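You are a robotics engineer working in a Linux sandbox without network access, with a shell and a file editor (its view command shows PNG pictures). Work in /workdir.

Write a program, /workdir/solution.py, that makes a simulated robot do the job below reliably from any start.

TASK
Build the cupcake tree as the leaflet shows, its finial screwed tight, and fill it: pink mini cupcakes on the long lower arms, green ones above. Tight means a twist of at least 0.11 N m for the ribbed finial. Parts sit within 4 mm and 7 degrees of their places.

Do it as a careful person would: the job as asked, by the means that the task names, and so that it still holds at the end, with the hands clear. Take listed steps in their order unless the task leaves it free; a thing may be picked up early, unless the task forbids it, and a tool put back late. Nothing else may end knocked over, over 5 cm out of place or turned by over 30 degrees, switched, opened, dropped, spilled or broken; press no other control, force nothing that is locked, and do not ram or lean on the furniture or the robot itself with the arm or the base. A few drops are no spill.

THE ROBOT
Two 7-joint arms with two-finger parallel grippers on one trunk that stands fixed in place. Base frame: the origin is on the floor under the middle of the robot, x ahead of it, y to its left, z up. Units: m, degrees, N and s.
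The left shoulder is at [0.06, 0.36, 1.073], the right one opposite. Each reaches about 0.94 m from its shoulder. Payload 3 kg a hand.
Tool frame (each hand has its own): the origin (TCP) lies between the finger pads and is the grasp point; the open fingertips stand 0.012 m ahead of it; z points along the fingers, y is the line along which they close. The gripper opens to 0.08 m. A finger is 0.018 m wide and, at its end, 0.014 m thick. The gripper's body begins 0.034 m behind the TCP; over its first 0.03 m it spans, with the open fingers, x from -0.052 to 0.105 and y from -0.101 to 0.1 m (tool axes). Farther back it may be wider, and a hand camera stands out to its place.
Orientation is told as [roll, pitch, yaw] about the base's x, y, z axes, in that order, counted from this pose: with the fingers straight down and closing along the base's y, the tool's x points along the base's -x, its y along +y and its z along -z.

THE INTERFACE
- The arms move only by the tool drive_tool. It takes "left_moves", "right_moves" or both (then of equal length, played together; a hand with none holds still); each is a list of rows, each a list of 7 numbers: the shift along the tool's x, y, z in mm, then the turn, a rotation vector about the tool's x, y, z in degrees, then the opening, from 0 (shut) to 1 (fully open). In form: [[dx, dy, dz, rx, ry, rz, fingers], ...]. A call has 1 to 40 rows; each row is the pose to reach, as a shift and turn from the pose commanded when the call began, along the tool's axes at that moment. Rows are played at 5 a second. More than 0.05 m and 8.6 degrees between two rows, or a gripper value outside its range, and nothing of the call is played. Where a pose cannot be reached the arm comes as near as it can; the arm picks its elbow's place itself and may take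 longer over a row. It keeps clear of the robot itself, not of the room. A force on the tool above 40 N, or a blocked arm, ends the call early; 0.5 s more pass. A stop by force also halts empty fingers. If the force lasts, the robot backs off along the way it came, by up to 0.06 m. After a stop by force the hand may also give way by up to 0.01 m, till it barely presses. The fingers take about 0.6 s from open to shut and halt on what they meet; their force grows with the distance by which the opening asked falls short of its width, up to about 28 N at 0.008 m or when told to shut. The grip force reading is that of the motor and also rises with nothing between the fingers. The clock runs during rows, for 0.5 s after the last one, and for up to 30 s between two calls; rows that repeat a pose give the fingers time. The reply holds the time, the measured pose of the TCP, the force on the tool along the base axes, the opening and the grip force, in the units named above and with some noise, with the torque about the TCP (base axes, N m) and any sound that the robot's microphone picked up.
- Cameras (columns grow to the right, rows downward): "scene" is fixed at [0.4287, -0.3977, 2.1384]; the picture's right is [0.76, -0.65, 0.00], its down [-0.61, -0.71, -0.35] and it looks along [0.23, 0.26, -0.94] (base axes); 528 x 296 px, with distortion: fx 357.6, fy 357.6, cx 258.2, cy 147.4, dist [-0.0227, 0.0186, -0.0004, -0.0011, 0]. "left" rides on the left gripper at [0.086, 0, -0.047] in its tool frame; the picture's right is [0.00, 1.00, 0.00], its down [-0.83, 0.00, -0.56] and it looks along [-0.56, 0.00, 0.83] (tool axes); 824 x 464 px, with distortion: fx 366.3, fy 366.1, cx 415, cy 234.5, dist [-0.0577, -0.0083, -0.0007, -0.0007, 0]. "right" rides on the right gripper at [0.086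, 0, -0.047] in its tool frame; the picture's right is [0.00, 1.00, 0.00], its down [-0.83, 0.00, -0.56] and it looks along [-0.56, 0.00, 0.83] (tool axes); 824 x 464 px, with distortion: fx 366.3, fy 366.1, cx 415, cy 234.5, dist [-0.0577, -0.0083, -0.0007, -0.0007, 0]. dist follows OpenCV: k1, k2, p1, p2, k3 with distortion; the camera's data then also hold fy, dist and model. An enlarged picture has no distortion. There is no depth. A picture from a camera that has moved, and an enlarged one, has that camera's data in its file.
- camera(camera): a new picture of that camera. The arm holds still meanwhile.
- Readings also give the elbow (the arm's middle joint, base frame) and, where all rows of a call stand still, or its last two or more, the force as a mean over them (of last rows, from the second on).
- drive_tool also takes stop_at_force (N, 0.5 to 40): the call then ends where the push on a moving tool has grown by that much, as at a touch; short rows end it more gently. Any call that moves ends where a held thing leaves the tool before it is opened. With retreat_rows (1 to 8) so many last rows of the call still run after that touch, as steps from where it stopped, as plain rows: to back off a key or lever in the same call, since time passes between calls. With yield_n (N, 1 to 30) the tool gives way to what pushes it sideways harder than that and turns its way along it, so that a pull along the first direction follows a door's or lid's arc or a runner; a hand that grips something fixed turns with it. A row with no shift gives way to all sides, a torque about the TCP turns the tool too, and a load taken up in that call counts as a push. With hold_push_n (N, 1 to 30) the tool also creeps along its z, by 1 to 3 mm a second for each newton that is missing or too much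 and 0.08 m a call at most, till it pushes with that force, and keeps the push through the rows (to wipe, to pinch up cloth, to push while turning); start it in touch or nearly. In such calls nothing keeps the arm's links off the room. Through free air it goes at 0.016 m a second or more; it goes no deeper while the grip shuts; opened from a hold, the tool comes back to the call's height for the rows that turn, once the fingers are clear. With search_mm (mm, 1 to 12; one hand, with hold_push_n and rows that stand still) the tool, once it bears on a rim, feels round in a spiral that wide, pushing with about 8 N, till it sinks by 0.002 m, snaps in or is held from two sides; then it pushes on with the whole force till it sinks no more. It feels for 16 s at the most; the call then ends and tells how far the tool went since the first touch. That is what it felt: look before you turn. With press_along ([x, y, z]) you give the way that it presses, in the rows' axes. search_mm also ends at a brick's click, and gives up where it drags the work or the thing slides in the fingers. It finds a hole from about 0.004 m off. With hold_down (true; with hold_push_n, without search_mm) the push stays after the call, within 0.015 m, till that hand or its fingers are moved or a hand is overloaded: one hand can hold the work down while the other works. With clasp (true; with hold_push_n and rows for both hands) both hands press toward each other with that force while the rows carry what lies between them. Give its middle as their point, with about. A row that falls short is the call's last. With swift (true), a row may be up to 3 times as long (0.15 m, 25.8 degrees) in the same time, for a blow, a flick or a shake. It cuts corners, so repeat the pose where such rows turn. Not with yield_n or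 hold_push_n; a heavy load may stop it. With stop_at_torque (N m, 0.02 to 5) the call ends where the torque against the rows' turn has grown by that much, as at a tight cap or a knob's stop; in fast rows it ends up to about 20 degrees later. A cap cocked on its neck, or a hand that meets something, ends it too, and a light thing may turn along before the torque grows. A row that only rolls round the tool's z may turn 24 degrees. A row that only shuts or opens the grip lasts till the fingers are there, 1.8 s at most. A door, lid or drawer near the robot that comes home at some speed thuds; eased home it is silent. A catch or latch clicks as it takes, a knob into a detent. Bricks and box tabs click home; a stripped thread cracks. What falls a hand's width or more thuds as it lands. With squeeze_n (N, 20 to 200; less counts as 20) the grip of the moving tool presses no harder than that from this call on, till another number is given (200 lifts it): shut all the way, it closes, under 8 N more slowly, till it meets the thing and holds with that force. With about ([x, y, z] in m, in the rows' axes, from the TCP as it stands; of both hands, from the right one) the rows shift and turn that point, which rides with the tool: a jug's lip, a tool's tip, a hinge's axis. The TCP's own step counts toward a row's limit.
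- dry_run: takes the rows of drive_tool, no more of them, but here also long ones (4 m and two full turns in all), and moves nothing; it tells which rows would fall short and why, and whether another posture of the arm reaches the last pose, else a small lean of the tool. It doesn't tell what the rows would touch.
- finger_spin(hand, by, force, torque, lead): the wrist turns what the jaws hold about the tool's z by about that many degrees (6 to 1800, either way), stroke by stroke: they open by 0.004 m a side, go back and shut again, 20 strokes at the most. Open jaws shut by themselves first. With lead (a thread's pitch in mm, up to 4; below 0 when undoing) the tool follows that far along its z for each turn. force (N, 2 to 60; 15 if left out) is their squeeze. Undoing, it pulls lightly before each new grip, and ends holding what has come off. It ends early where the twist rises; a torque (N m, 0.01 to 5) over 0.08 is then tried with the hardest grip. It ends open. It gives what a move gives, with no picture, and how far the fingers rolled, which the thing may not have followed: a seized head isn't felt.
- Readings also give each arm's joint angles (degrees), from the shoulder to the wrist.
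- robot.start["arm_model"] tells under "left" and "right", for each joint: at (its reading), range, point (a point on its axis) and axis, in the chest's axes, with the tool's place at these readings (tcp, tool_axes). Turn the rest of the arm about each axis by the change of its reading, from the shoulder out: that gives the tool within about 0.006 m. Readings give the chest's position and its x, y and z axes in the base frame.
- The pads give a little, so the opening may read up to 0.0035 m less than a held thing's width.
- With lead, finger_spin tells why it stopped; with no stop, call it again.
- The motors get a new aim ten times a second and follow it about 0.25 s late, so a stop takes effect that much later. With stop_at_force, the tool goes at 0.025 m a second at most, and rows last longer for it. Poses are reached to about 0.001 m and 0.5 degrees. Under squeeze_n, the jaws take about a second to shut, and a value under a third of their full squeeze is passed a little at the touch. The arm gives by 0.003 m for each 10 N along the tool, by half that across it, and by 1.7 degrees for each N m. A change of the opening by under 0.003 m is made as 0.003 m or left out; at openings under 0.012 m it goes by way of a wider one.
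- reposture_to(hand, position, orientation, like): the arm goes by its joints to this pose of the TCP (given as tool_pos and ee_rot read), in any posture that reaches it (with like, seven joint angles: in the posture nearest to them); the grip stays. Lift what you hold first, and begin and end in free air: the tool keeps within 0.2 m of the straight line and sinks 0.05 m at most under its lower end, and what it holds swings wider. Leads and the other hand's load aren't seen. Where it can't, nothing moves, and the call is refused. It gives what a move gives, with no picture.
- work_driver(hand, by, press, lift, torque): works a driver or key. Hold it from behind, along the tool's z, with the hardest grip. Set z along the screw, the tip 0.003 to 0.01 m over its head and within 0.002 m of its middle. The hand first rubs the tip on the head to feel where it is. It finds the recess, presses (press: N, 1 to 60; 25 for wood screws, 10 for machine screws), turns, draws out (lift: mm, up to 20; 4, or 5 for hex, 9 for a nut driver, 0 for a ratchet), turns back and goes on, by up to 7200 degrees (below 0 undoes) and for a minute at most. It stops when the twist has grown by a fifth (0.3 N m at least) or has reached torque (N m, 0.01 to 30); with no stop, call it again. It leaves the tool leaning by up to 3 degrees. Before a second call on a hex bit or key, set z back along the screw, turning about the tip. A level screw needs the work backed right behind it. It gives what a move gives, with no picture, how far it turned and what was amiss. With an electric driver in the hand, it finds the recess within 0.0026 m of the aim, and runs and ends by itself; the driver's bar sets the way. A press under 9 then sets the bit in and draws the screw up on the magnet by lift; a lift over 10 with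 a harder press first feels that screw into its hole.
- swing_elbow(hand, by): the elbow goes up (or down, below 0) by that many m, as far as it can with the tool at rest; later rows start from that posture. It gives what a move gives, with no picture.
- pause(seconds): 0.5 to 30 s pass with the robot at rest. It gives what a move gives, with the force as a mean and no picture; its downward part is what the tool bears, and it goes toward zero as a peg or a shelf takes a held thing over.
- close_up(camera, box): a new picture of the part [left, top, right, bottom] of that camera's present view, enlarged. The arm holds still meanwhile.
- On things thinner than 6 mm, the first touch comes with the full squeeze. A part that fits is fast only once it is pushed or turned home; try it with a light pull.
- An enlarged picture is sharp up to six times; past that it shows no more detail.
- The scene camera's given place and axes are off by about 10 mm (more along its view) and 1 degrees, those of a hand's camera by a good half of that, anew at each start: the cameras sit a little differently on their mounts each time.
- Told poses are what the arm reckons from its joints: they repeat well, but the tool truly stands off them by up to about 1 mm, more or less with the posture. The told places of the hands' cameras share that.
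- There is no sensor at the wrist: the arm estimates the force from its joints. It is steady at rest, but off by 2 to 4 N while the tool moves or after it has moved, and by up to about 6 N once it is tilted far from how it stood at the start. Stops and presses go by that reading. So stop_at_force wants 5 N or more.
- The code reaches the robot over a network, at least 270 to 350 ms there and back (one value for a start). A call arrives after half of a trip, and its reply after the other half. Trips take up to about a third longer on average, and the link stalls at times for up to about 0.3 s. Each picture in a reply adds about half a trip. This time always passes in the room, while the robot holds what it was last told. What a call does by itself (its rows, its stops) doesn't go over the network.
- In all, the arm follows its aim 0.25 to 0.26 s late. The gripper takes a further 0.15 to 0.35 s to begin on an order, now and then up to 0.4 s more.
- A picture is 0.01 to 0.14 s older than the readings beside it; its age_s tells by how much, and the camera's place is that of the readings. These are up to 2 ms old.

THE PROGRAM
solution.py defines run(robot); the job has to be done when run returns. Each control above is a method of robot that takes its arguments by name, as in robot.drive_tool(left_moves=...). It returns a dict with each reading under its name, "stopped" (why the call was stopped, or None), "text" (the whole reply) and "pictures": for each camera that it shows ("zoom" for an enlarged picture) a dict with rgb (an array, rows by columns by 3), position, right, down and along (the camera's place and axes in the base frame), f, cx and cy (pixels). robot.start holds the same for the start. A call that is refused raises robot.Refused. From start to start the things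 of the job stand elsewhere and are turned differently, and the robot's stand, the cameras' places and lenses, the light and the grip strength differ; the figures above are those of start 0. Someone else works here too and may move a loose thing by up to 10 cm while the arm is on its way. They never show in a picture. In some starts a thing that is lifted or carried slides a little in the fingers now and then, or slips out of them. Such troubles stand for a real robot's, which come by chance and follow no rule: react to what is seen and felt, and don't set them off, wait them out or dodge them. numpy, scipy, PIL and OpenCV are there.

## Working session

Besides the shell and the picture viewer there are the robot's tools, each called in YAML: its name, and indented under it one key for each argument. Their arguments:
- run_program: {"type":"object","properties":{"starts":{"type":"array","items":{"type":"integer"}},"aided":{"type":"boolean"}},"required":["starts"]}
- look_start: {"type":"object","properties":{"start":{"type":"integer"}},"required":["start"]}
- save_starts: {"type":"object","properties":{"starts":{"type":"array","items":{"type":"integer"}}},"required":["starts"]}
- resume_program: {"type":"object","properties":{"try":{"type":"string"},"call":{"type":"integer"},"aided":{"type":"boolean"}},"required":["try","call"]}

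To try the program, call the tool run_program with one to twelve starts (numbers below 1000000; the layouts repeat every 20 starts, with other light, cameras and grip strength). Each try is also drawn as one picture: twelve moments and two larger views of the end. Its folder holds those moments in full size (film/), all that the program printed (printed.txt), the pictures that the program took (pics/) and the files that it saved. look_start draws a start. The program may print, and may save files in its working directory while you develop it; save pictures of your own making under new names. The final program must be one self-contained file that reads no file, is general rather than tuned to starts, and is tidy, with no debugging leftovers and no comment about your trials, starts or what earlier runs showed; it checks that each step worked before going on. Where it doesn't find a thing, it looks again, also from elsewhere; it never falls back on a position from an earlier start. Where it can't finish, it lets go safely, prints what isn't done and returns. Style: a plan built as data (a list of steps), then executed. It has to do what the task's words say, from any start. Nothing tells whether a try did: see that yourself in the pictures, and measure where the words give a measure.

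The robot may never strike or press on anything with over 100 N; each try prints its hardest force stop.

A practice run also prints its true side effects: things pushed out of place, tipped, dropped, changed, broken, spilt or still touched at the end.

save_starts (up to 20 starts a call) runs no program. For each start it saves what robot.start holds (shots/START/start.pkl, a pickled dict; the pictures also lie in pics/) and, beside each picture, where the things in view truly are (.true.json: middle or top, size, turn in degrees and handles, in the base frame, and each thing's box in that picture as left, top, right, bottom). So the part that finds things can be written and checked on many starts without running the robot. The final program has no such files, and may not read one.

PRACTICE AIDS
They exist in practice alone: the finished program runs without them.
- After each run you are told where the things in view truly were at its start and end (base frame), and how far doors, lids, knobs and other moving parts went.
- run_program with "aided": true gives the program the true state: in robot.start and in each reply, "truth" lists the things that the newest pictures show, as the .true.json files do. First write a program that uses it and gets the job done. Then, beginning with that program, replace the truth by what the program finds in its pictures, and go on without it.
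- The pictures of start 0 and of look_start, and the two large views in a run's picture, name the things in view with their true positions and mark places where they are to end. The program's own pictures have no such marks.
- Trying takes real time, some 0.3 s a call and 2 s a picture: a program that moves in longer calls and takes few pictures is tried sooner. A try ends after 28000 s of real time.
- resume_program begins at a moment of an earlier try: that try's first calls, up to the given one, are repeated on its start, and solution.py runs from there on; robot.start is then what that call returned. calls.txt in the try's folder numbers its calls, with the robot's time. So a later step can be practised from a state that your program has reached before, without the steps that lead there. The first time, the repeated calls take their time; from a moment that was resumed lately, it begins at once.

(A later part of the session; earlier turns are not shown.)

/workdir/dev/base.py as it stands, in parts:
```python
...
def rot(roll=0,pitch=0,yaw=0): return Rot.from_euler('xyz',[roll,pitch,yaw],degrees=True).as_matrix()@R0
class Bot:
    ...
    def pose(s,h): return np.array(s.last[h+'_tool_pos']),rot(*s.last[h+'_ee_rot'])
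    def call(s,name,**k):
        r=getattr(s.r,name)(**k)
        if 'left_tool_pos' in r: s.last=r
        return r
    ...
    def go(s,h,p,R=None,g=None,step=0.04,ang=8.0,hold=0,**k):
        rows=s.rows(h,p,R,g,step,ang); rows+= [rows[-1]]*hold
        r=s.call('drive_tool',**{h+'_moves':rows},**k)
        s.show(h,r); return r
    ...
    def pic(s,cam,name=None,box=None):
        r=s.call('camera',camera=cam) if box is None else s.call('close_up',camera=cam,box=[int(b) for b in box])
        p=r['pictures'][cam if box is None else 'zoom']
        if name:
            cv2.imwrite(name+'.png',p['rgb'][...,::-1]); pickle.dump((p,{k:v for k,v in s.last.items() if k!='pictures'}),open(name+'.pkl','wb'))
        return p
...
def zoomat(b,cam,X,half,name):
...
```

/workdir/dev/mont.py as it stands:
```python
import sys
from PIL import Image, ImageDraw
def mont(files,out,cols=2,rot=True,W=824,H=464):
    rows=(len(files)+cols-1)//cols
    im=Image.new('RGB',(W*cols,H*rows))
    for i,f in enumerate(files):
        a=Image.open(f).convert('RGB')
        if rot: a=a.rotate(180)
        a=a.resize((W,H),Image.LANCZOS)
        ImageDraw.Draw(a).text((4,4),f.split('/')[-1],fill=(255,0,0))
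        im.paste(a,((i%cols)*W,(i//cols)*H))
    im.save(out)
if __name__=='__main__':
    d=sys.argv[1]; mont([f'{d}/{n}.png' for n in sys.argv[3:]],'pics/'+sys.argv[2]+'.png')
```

View /workdir/pics/m1.png

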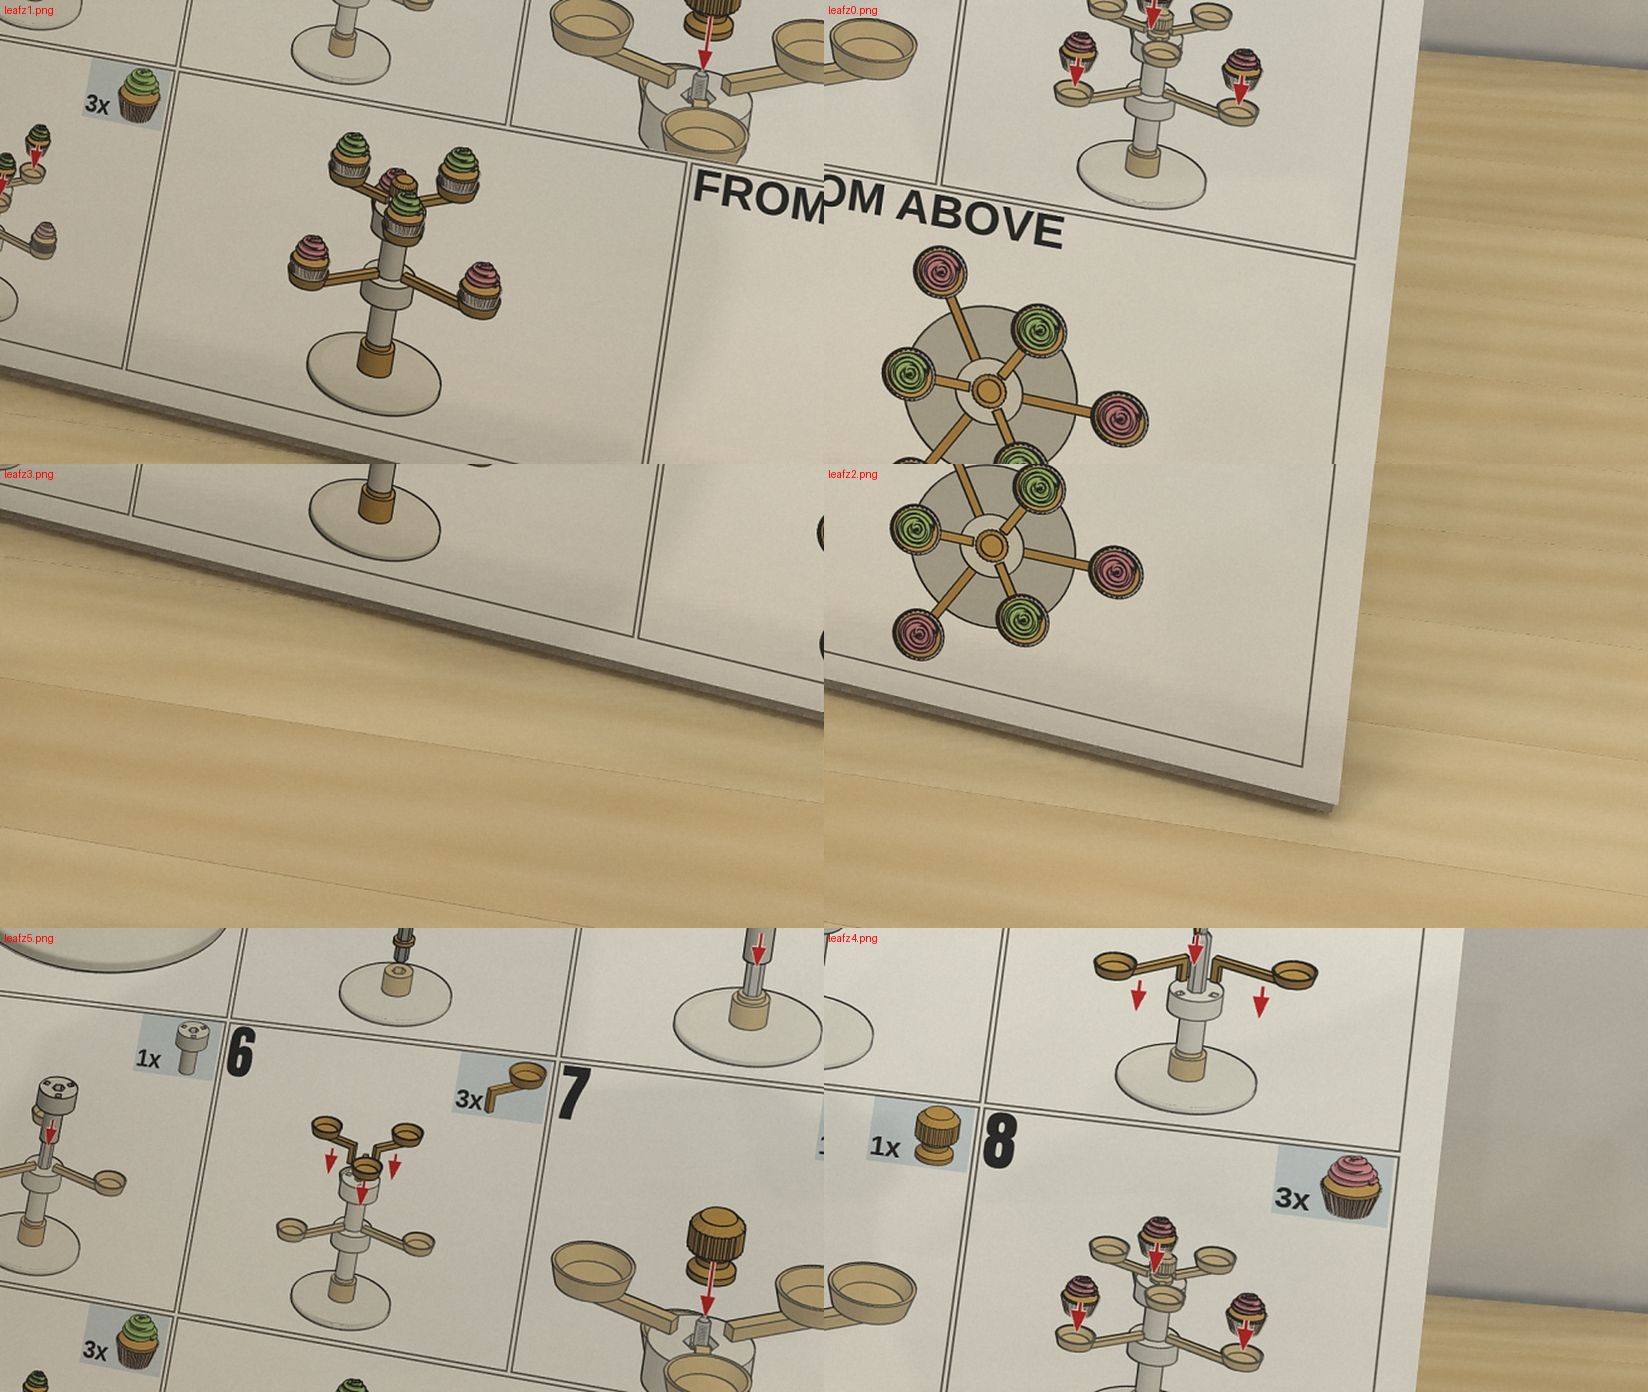

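View /workdir/pics/m2.png

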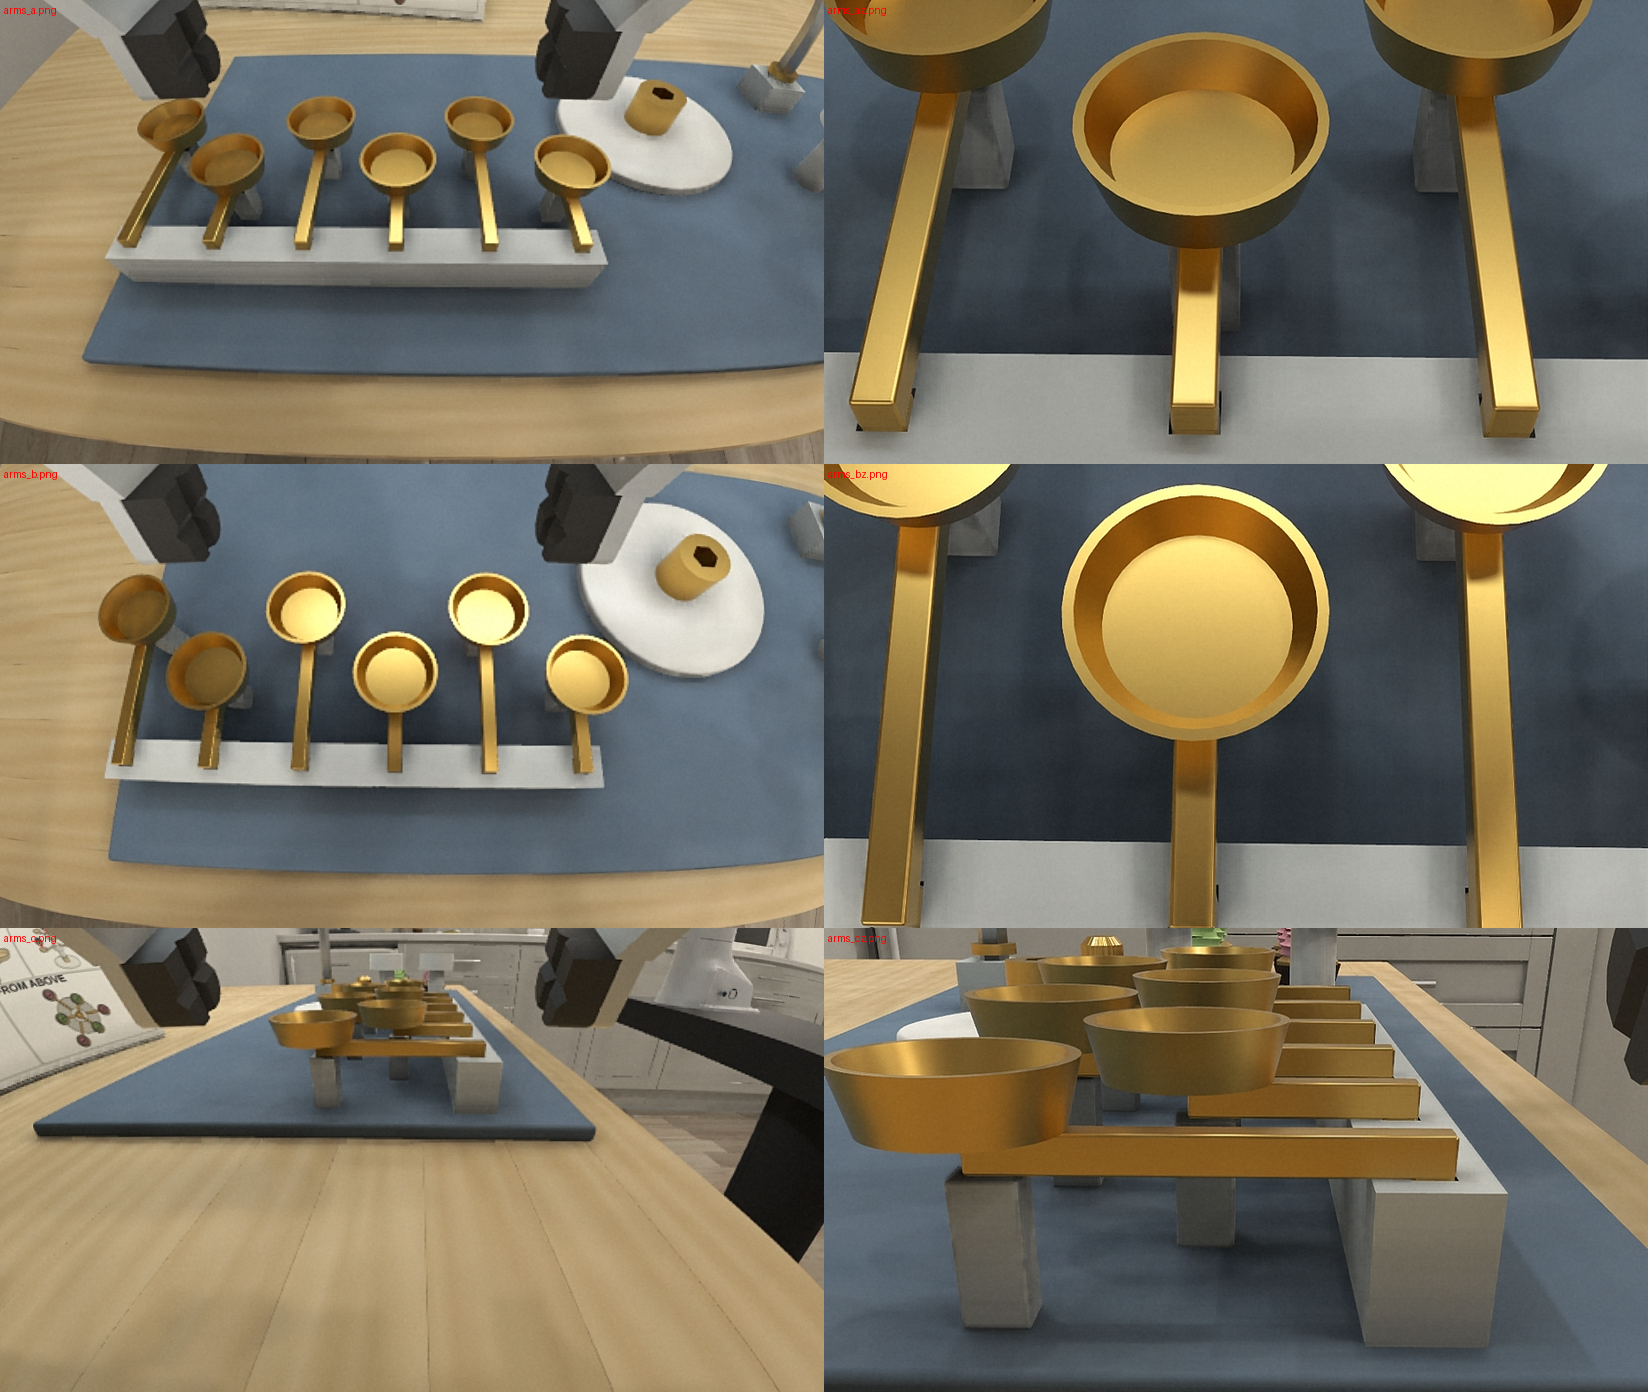

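View /workdir/pics/m3.png

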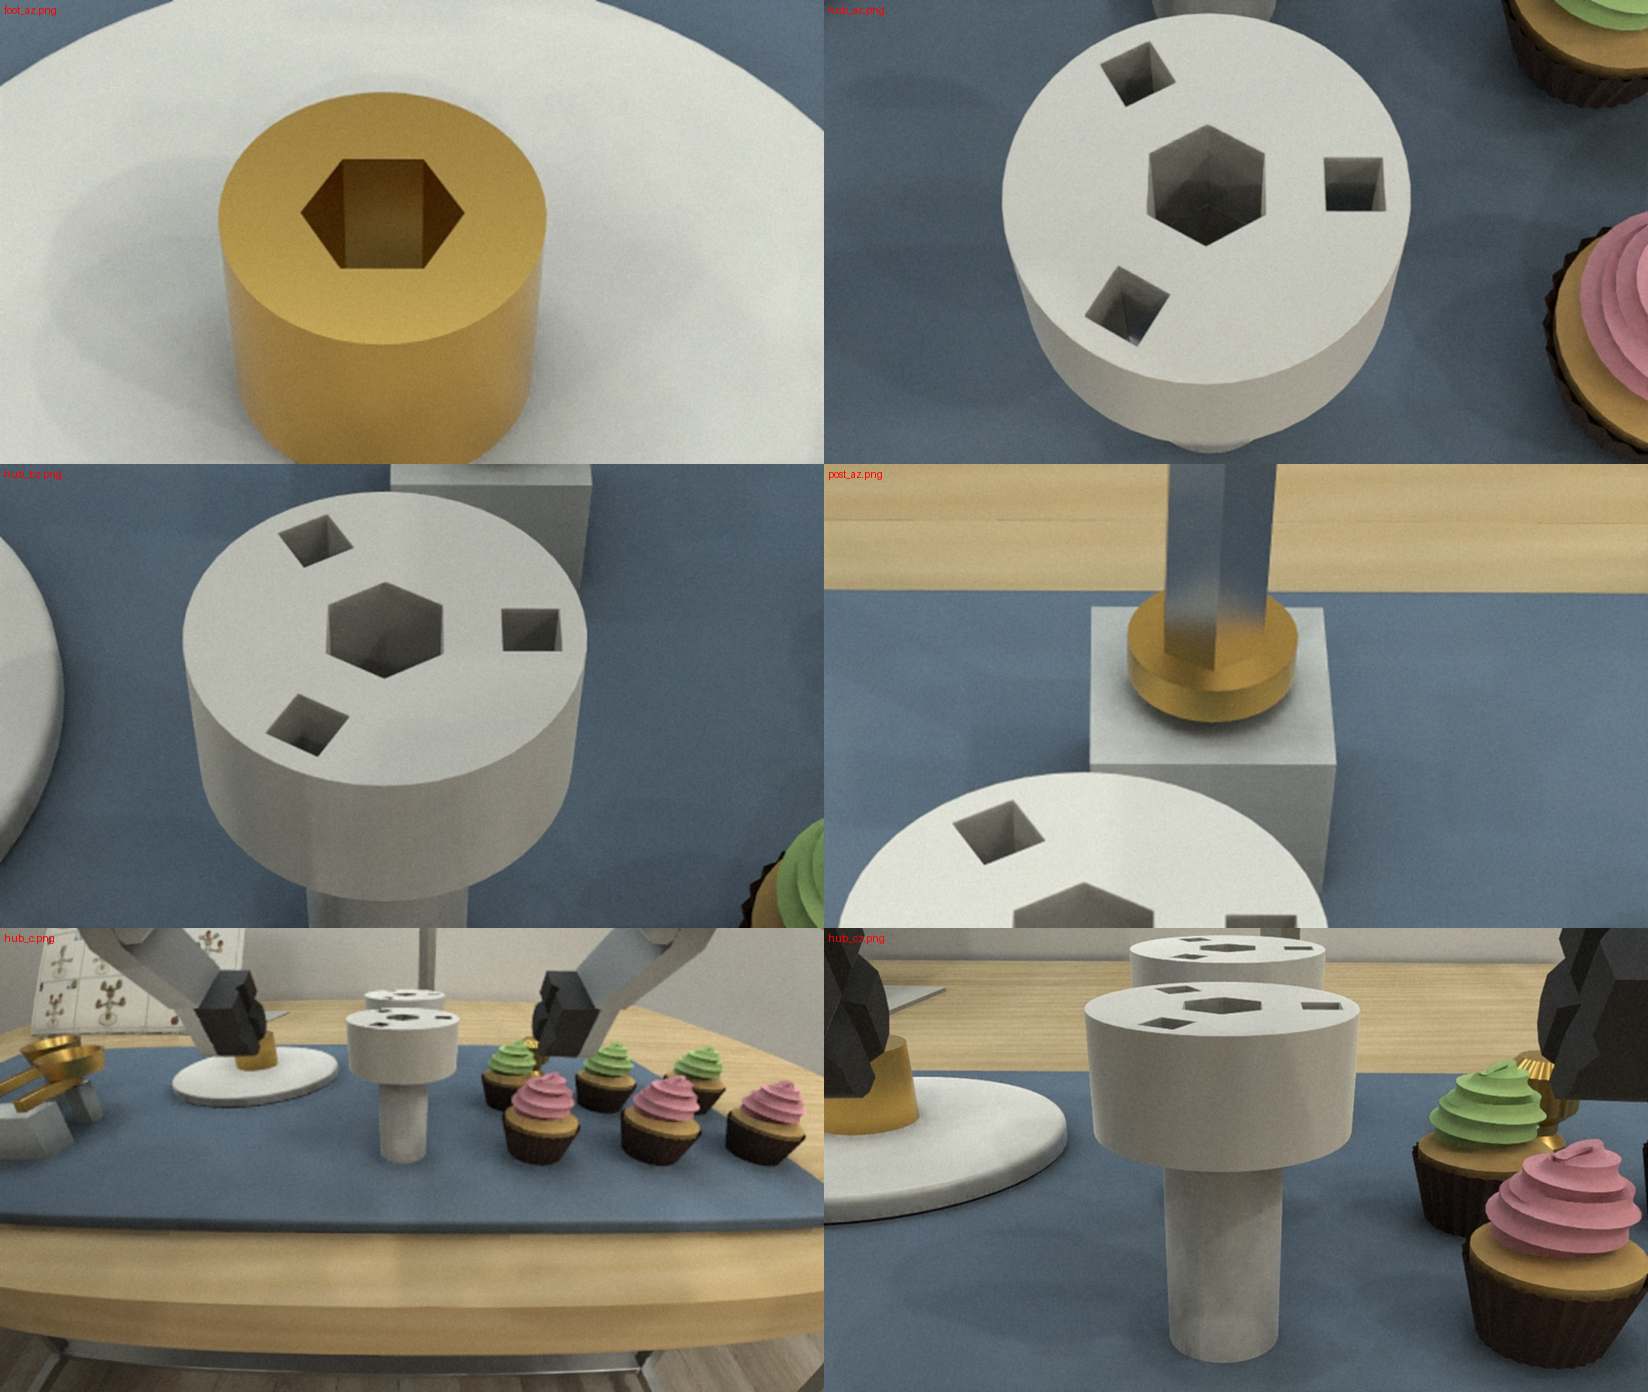

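View /workdir/pics/m4.png

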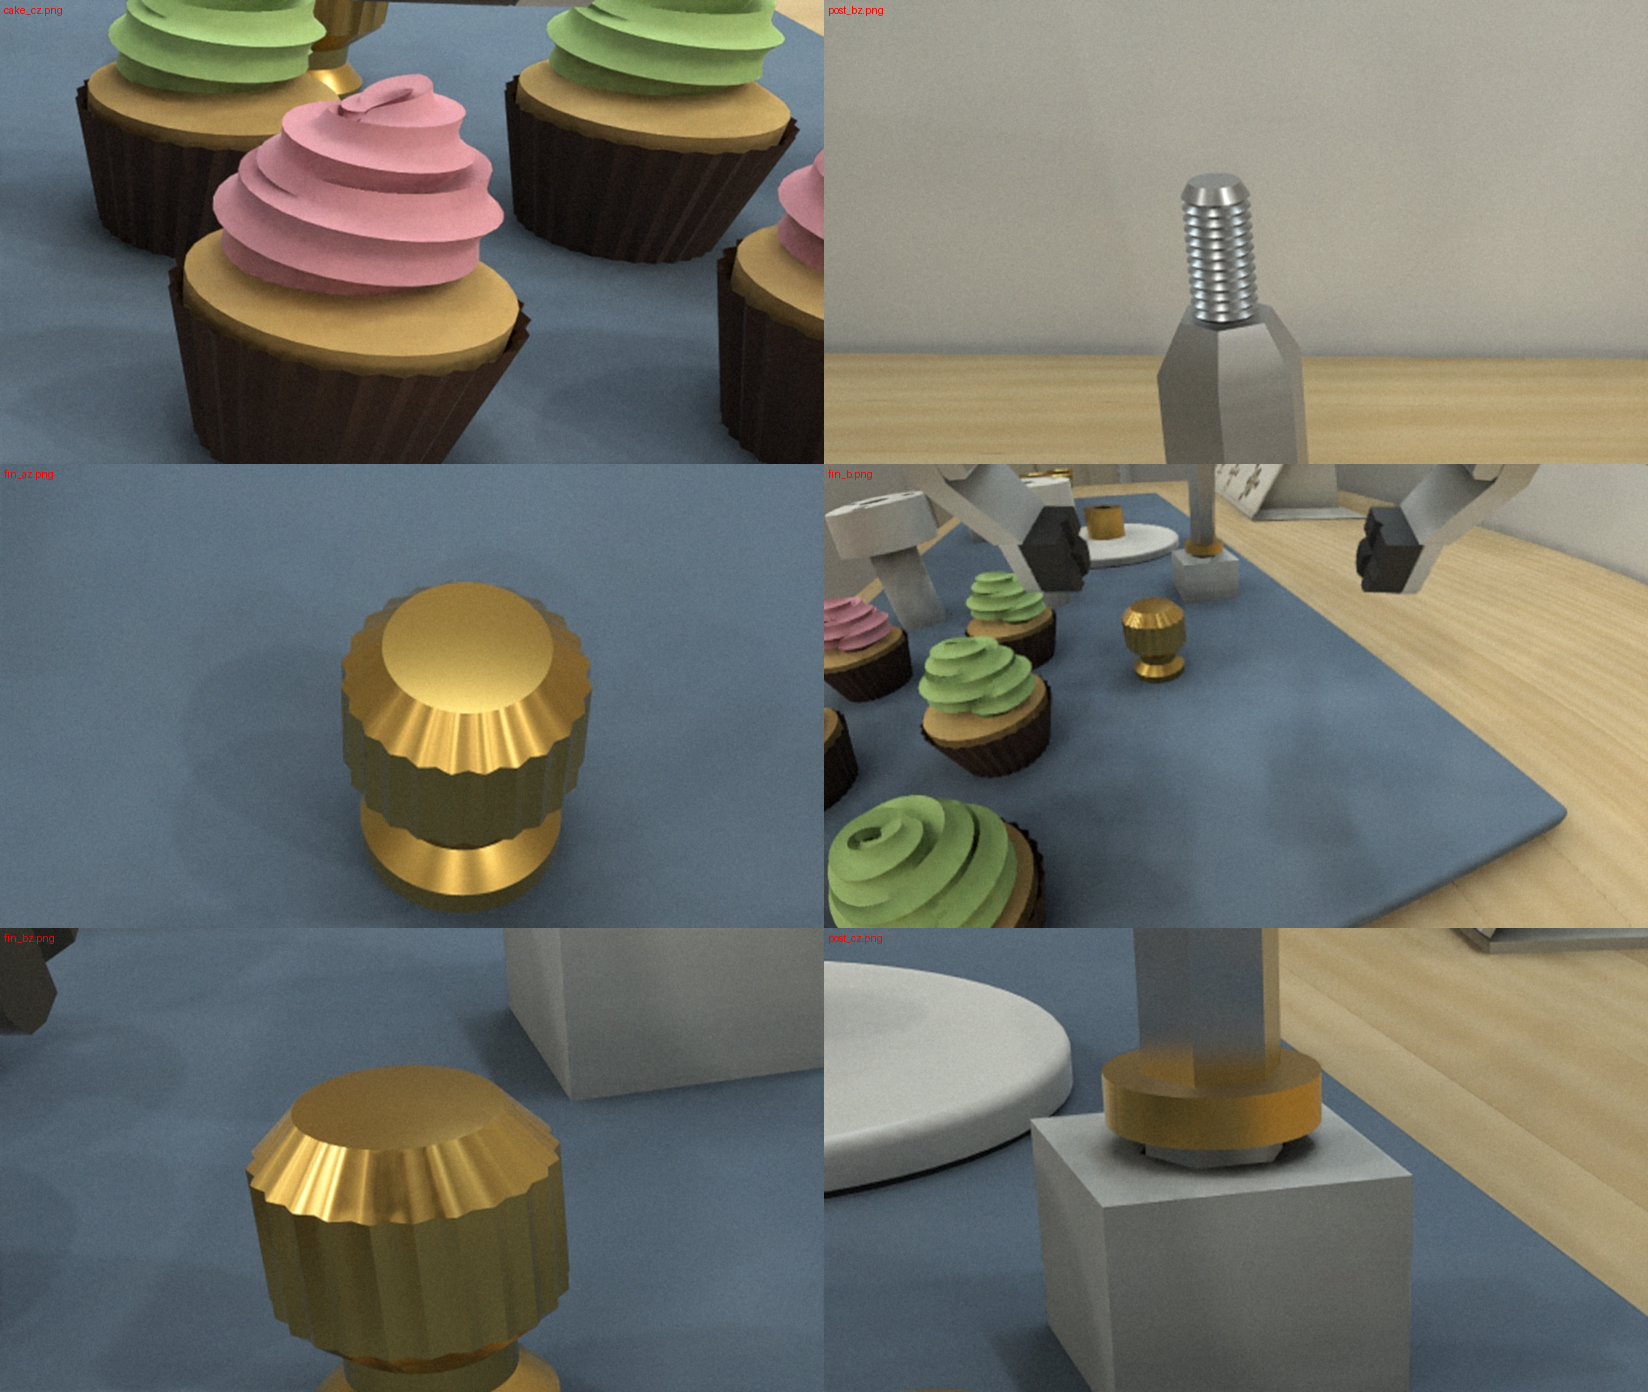

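```bash
cd /workdir; cat > dev/e1.py <<'E'
def run(robot):
    b=Bot(robot)
    b.go('right',[0.55,-0.12,1.08],rot(0,0,0))
    b.go('left',[0.5,0.27,1.12],rot(0,0,-90))
    b.go('left',[0.5,0.17,1.17],rot(0,-50,-90))
    b.pic('left','hand_a'); zoomat(b,'left',[0.52,-0.12,1.13],0.16,'hand_az')
    b.go('right',[0.55,-0.12,1.08],rot(0,0,-90))
    b.pic('left','hand_b'); zoomat(b,'left',[0.55,-0.12,1.13],0.16,'hand_bz'); zoomat(b,'left',[0.55,-0.12,1.09],0.05,'hand_bzz')
    b.go('right',[0.55,-0.12,1.08],rot(0,0,-90),g=0,hold=5)
    zoomat(b,'left',[0.55,-0.12,1.09],0.05,'hand_czz')
    b.pic('right','closed')
    b.go('right',[0.55,-0.12,1.08],rot(0,0,0),g=1)
    b.go('left',[0.5,0.35,1.1],rot(0,0,0))
    for z in (0.98,):
        rows=b.rows('right',[0.795,-0.05,z],rot(0,0,0))
        print(robot.dry_run(right_moves=rows)['text'])
    b.go('right',[0.78,-0.05,0.9],rot(0,0,-80))
    b.go('right',[0.795,-0.05,0.85],rot(0,0,-80))
    b.go('right',[0.795,-0.05,0.779],rot(0,0,-80),stop_at_force=15)
    b.go('right',b.pose('right')[0],None,g=0,hold=5)
    print(b.call('pause',seconds=1)['right_force'])
    b.go('right',b.pose('right')[0]+[0,0,0.008],None,hold=3)
    print(b.call('pause',seconds=1)['right_force'])
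    b.pic('right','footheld')
    b.go('right',[0.70,-0.06,0.787],rot(0,0,-80),step=0.02)
    print(b.call('pause',seconds=1)['right_force'])
    b.go('right',[0.70,-0.06,0.775],rot(0,0,-80),step=0.005,stop_at_force=8)
    b.go('right',b.pose('right')[0],None,g=1,hold=5)
    b.go('right',[0.65,-0.06,0.95],rot(0,0,-80))
    b.pic('right','footafter')
E
cat dev/base.py dev/e1.py > solution.py
```

```text
(no output)
```

run_program:
  starts: [1]
  aided: true

```text
start 1: the program ran to its end; ended at 53 s after 29 calls; force stops 1, the hardest at 40 N; side effects: none; picture: runs/005_start1/film.png
truly, at the start (base frame, m): cupcake tree foot middle [0.795, -0.05, 0.77], turned -60.0 degrees; six-sided post middle [0.855, -0.21, 0.858], turned -90.0 degrees; arm hub middle [0.655, -0.19, 0.79], turned -90.0 degrees; long cup arm middle [0.71, 0.322, 0.778], turned 0.0 degrees; pink mini cupcake middle [0.655, -0.272, 0.774], turned -90.0 degrees; long cup arm middle [0.71, 0.214, 0.778], turned 0.0 degrees; pink mini cupcake middle [0.655, -0.347, 0.774], turned -90.0 degrees; long cup arm middle [0.71, 0.106, 0.778], turned 0.0 degrees; pink mini cupcake middle [0.655, -0.422, 0.774], turned -90.0 degrees; arm hub middle [0.743, -0.19, 0.79], turned -90.0 degrees; short cup arm middle [0.69, 0.268, 0.778], turned 0.0 degrees; green mini cupcake middle [0.73, -0.272, 0.774], turned -90.0 degrees; short cup arm middle [0.69, 0.16, 0.778], turned 0.0 degrees; green mini cupcake middle [0.73, -0.347, 0.774], turned -90.0 degrees; short cup arm middle [0.69, 0.052, 0.778], turned 0.0 degrees; green mini cupcake middle [0.73, -0.422, 0.774], turned -90.0 degrees
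truly, at the end (base frame, m): cupcake tree foot middle [0.701, -0.06, 0.77], turned -61.0 degrees; six-sided post middle [0.855, -0.21, 0.858], turned -90.0 degrees; arm hub middle [0.655, -0.19, 0.79], turned -90.0 degrees; long cup arm middle [0.71, 0.322, 0.778], turned 0.0 degrees; pink mini cupcake middle [0.655, -0.272, 0.774], turned -90.0 degrees; long cup arm middle [0.71, 0.214, 0.778], turned 0.0 degrees; pink mini cupcake middle [0.655, -0.347, 0.774], turned -90.0 degrees; long cup arm middle [0.71, 0.106, 0.778], turned 0.0 degrees; pink mini cupcake middle [0.655, -0.422, 0.774], turned -90.0 degrees; arm hub middle [0.743, -0.19, 0.79], turned -90.0 degrees; short cup arm middle [0.69, 0.268, 0.778], turned 0.0 degrees; green mini cupcake middle [0.73, -0.272, 0.774], turned -90.0 degrees; short cup arm middle [0.69, 0.16, 0.778], turned 0.0 degrees; green mini cupcake middle [0.73, -0.347, 0.774], turned -90.0 degrees; short cup arm middle [0.69, 0.052, 0.778], turned 0.0 degrees; green mini cupcake middle [0.73, -0.422, 0.774], turned -90.0 degrees
0.08 0.1 J [11.8, -0.8, 14.2, 118.2, 0.2, 62.5, 115.8] STOP None [] 
t 15.7 right [0.5507, -0.1192, 1.0798] [-0.2, 0.1, -90.1] F [-0.1, -1.0, -0.7] M [0.1, -0.04, -0.06] w 0.0 28.5 J [11.8, -0.5, 14.2, 117.8, 0.3, 62.8, 116.0] STOP None [] 
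t 20.2 right [0.5501, -0.1203, 1.0799] [-0.2, 0.0, 0.4] F [0.0, -2.1, -0.8] M [0.18, 0.04, -0.15] w 0.08 0.1 J [12.3, -0.7, 13.8, 118.0, -0.1, 62.7, 25.7] STOP None [] 
t 23.6 left [0.4988, 0.3498, 1.1003] [0.2, -0.4, 0.1] F [-1.9, -0.7, -0.5] M [0.05, -0.37, 0.01] w 0.08 0.0 J [-7.9, -20.5, 8.5, 135.8, 3.1, 64.1, -1.1] STOP None [] 
every row is in reach
t 27.2 right [0.7802, -0.0501, 0.9004] [-0.1, 0.3, -80.2] F [0.2, -1.1, -0.6] M [0.2, 0.15, -0.2] w 0.08 0.0 J [22.4, 56.7, 1.5, 55.7, -1.0, 67.6, 103.7] STOP None [] 
t 28.5 right [0.7952, -0.0504, 0.85] [0.0, -0.1, -80.1] F [-0.8, -0.8, 0.2] M [0.1, 0.0, -0.12] w 0.08 0.0 J [22.4, 66.5, 1.0, 45.3, -1.1, 68.2, 103.3] STOP None [] 
t 32.3 right [0.7946, -0.0497, 0.778] [0.0, -0.2, -80.1] F [-1.5, -1.7, -0.4] M [0.24, -0.2, 0.04] w 0.08 0.0 J [22.6, 75.5, 0.7, 39.4, -0.9, 65.1, 103.3] STOP None [] 
t 35.3 right [0.7937, -0.0494, 0.7781] [0.0, -0.2, -79.5] F [0.6, 0.1, -2.4] M [0.41, -1.45, -0.06] w 0.0373 36.9 J [22.6, 75.0, 0.8, 40.4, -1.0, 64.7, 102.8] STOP stopped in row 5 (right hand): the force on the tool passed its limit at 40 N (the readings are from after the stop); the commanded pose is now the measured one [] 
[-10.9, -2.9, 0.7]
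t 38.9 right [0.794, -0.0493, 0.7802] [0.1, -0.2, -79.6] F [0.3, -0.6, -16.1] M [0.0, 0.07, -0.18] w 0.0372 36.9 J [22.7, 74.2, 0.7, 41.5, -1.0, 64.2, 102.9] STOP None [] 
[0.4, -0.6, -15.8]
t 43.6 right [0.7, -0.0604, 0.7925] [0.0, 0.0, -80.1] F [-0.5, -0.5, -15.4] M [0.11, 0.06, -0.1] w 0.0372 36.4 J [24.6, 48.9, 0.6, 87.0, -0.6, 44.0, 105.5] STOP None [] 
[-0.3, -0.5, -15.8]
t 47.7 right [0.7005, -0.06, 0.7782] [0.1, 0.1, -80.1] F [-2.2, -2.1, -10.9] M [0.18, 0.37, 0.11] w 0.0372 36.8 J [24.7, 50.6, 0.5, 86.4, -0.5, 42.9, 105.5] STOP stopped in row 4 (right hand): the force on the tool changed by as much as was asked; the commanded pose now lies on the row's line, as far along as the tool got [] 
t 50.2 right [0.7, -0.0595, 0.7785] [0.2, 0.1, -80.1] F [-0.1, -1.1, -0.5] M [0.06, 0.07, -0.07] w 0.0798 0.0 J [24.7, 50.6, 0.5, 86.5, -0.5, 42.7, 105.5] STOP None [] 
t 52.2 right [0.6506, -0.0605, 0.9494] [-0.1, -0.2, -80.0] F [0.7, -0.9, -2.3] M [0.0, 0.27, -0.18] w 0.0798 0.1 J [26.8, 26.8, 0.1, 99.5, -0.2, 53.8, 107.1] STOP None []
```

```bash
cd /workdir; python3 dev/mont.py runs/005_start1 m1 hand_a hand_az hand_b hand_bz hand_bzz hand_czz closed footheld
```

```text
(no output)
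```

View /workdir/pics/m1.png

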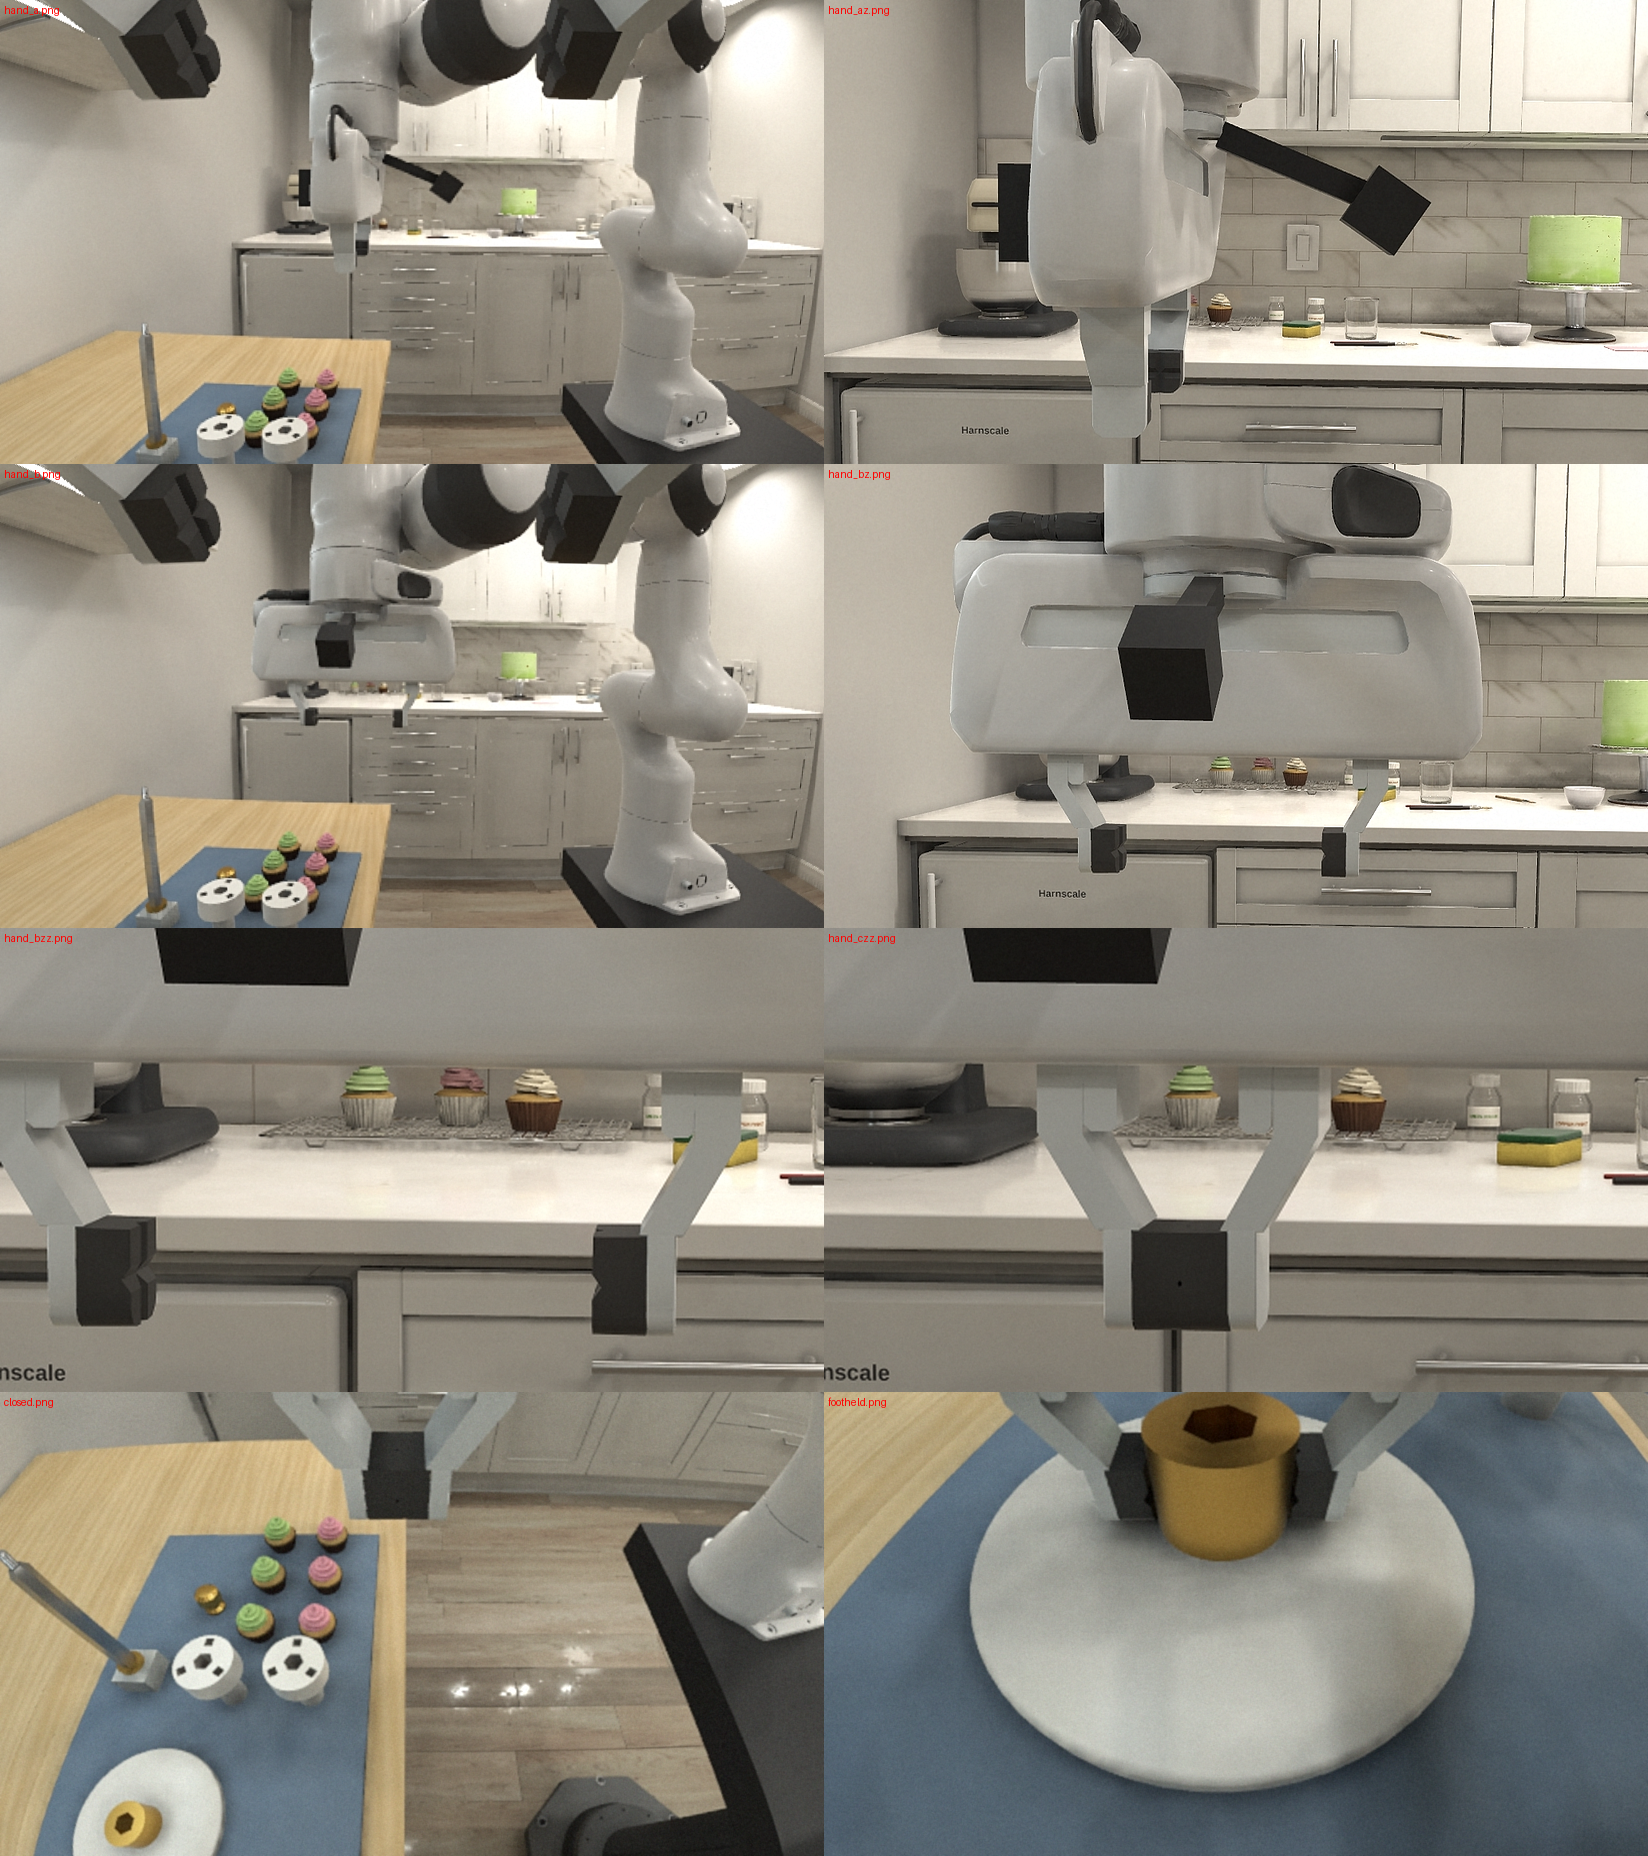

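```bash
cd /workdir; cat >> dev/base.py <<'E'
def eye(X,dist,pitch,yaw,off=0):
    """tool pose whose camera has X at dist on its axis (off: degrees towards the picture's top)"""
    R=rot(0,pitch,yaw); a=np.radians(34.08-off)
    d=R@np.array([-np.sin(a),0,np.cos(a)])
    return np.array(X)-dist*d-R@np.array([0.0855,0,-0.0475]),R
E
cat > dev/e1.py <<'E'
def run(robot):
    b=Bot(robot)
    b.show=lambda h,r: print(h,r[h+'_tool_pos'],r[h+'_ee_rot'],r[h+'_joint angles'],r['stopped'])
    b.go('left',[0.5,0.35,1.1],rot(0,0,0))
    X=[0.655,-0.19,0.83]
    for i,(d,p,y,o) in enumerate([(0.2,0,0,0),(0.15,0,0,-8),(0.26,0,0,15),(0.18,20,0,0),(0.18,-15,0,0),(0.18,0,-60,0),(0.18,10,60,0),(0.18,10,120,0),(0.18,10,180,0),(0.18,0,90,0)]):
        b.go('right',*eye(X,d,p,y,o)); zoomat(b,'right',X,0.06,f'rh{i}')
    X=[0.795,-0.05,0.79]
    b.go('right',[0.7,-0.1,0.97],rot(0,0,0))
    for i,(d,p,y,o) in enumerate([(0.2,0,20,0),(0.2,0,-20,0),(0.18,-25,10,0)]):
        b.go('right',*eye(X,d,p,y,o)); zoomat(b,'right',X,0.04,f'rf{i}'); b.pic('right',f'rfw{i}')
    b.go('right',[0.7,-0.2,1.0],rot(0,0,0))
    X=[0.855,-0.21,0.785]
    b.go('right',*eye(X,0.24,-10,0,0)); zoomat(b,'right',X,0.04,'rp0'); b.pic('right','rpw0')
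    X=[0.855,-0.21,0.945]
    for i,y in enumerate((0,40)):
        b.go('right',*eye(X,0.2,-40,y,0)); zoomat(b,'right',X,0.05,f'rt{i}')
    b.go('right',[0.72,-0.35,0.97],rot(0,0,0))
    X=[0.805,-0.305,0.77]
    for i,(d,p,y,o) in enumerate([(0.2,0,0,0),(0.2,0,60,0),(0.18,-25,70,0)]):
        b.go('right',*eye(X,d,p,y,o)); zoomat(b,'right',X,0.045,f'rn{i}')
    b.go('right',[0.72,-0.40,0.95],rot(0,0,0))
    X=[0.655,-0.422,0.775]
    for i,(d,p,y,o) in enumerate([(0.2,20,0,0),(0.2,0,0,0),(0.16,-35,80,0)]):
        b.go('right',*eye(X,d,p,y,o)); zoomat(b,'right',X,0.06,f'rc{i}')
    b.go('right',[0.5,-0.35,1.05],rot(0,0,0))
    b.pic('right','rfing'); zoomat(b,'right',b.pose('right')[0],0.06,'rfingz')
    X=[0.795,-0.05,0.79]
    for i,(d,p,y,o) in enumerate([(0.22,0,-30,0),(0.26,0,-30,15),(0.2,-20,-30,0),(0.22,0,-70,0),(0.22,-10,10,0)]):
        b.go('left',*eye(X,d,p,y,o)); zoomat(b,'left',X,0.04,f'lf{i}')
    X=[0.71,0.214,0.79]
    for i,(d,p,y,o) in enumerate([(0.2,0,0,0),(0.2,20,0,0),(0.2,0,-90,0),(0.2,0,-180,0),(0.2,0,-90,0)]):
        b.go('left',*eye(X,d,p,y,o)); zoomat(b,'left',X,0.12,f'la{i}')
E
cat dev/base.py dev/e1.py > solution.py
```

```text
(no output)
```

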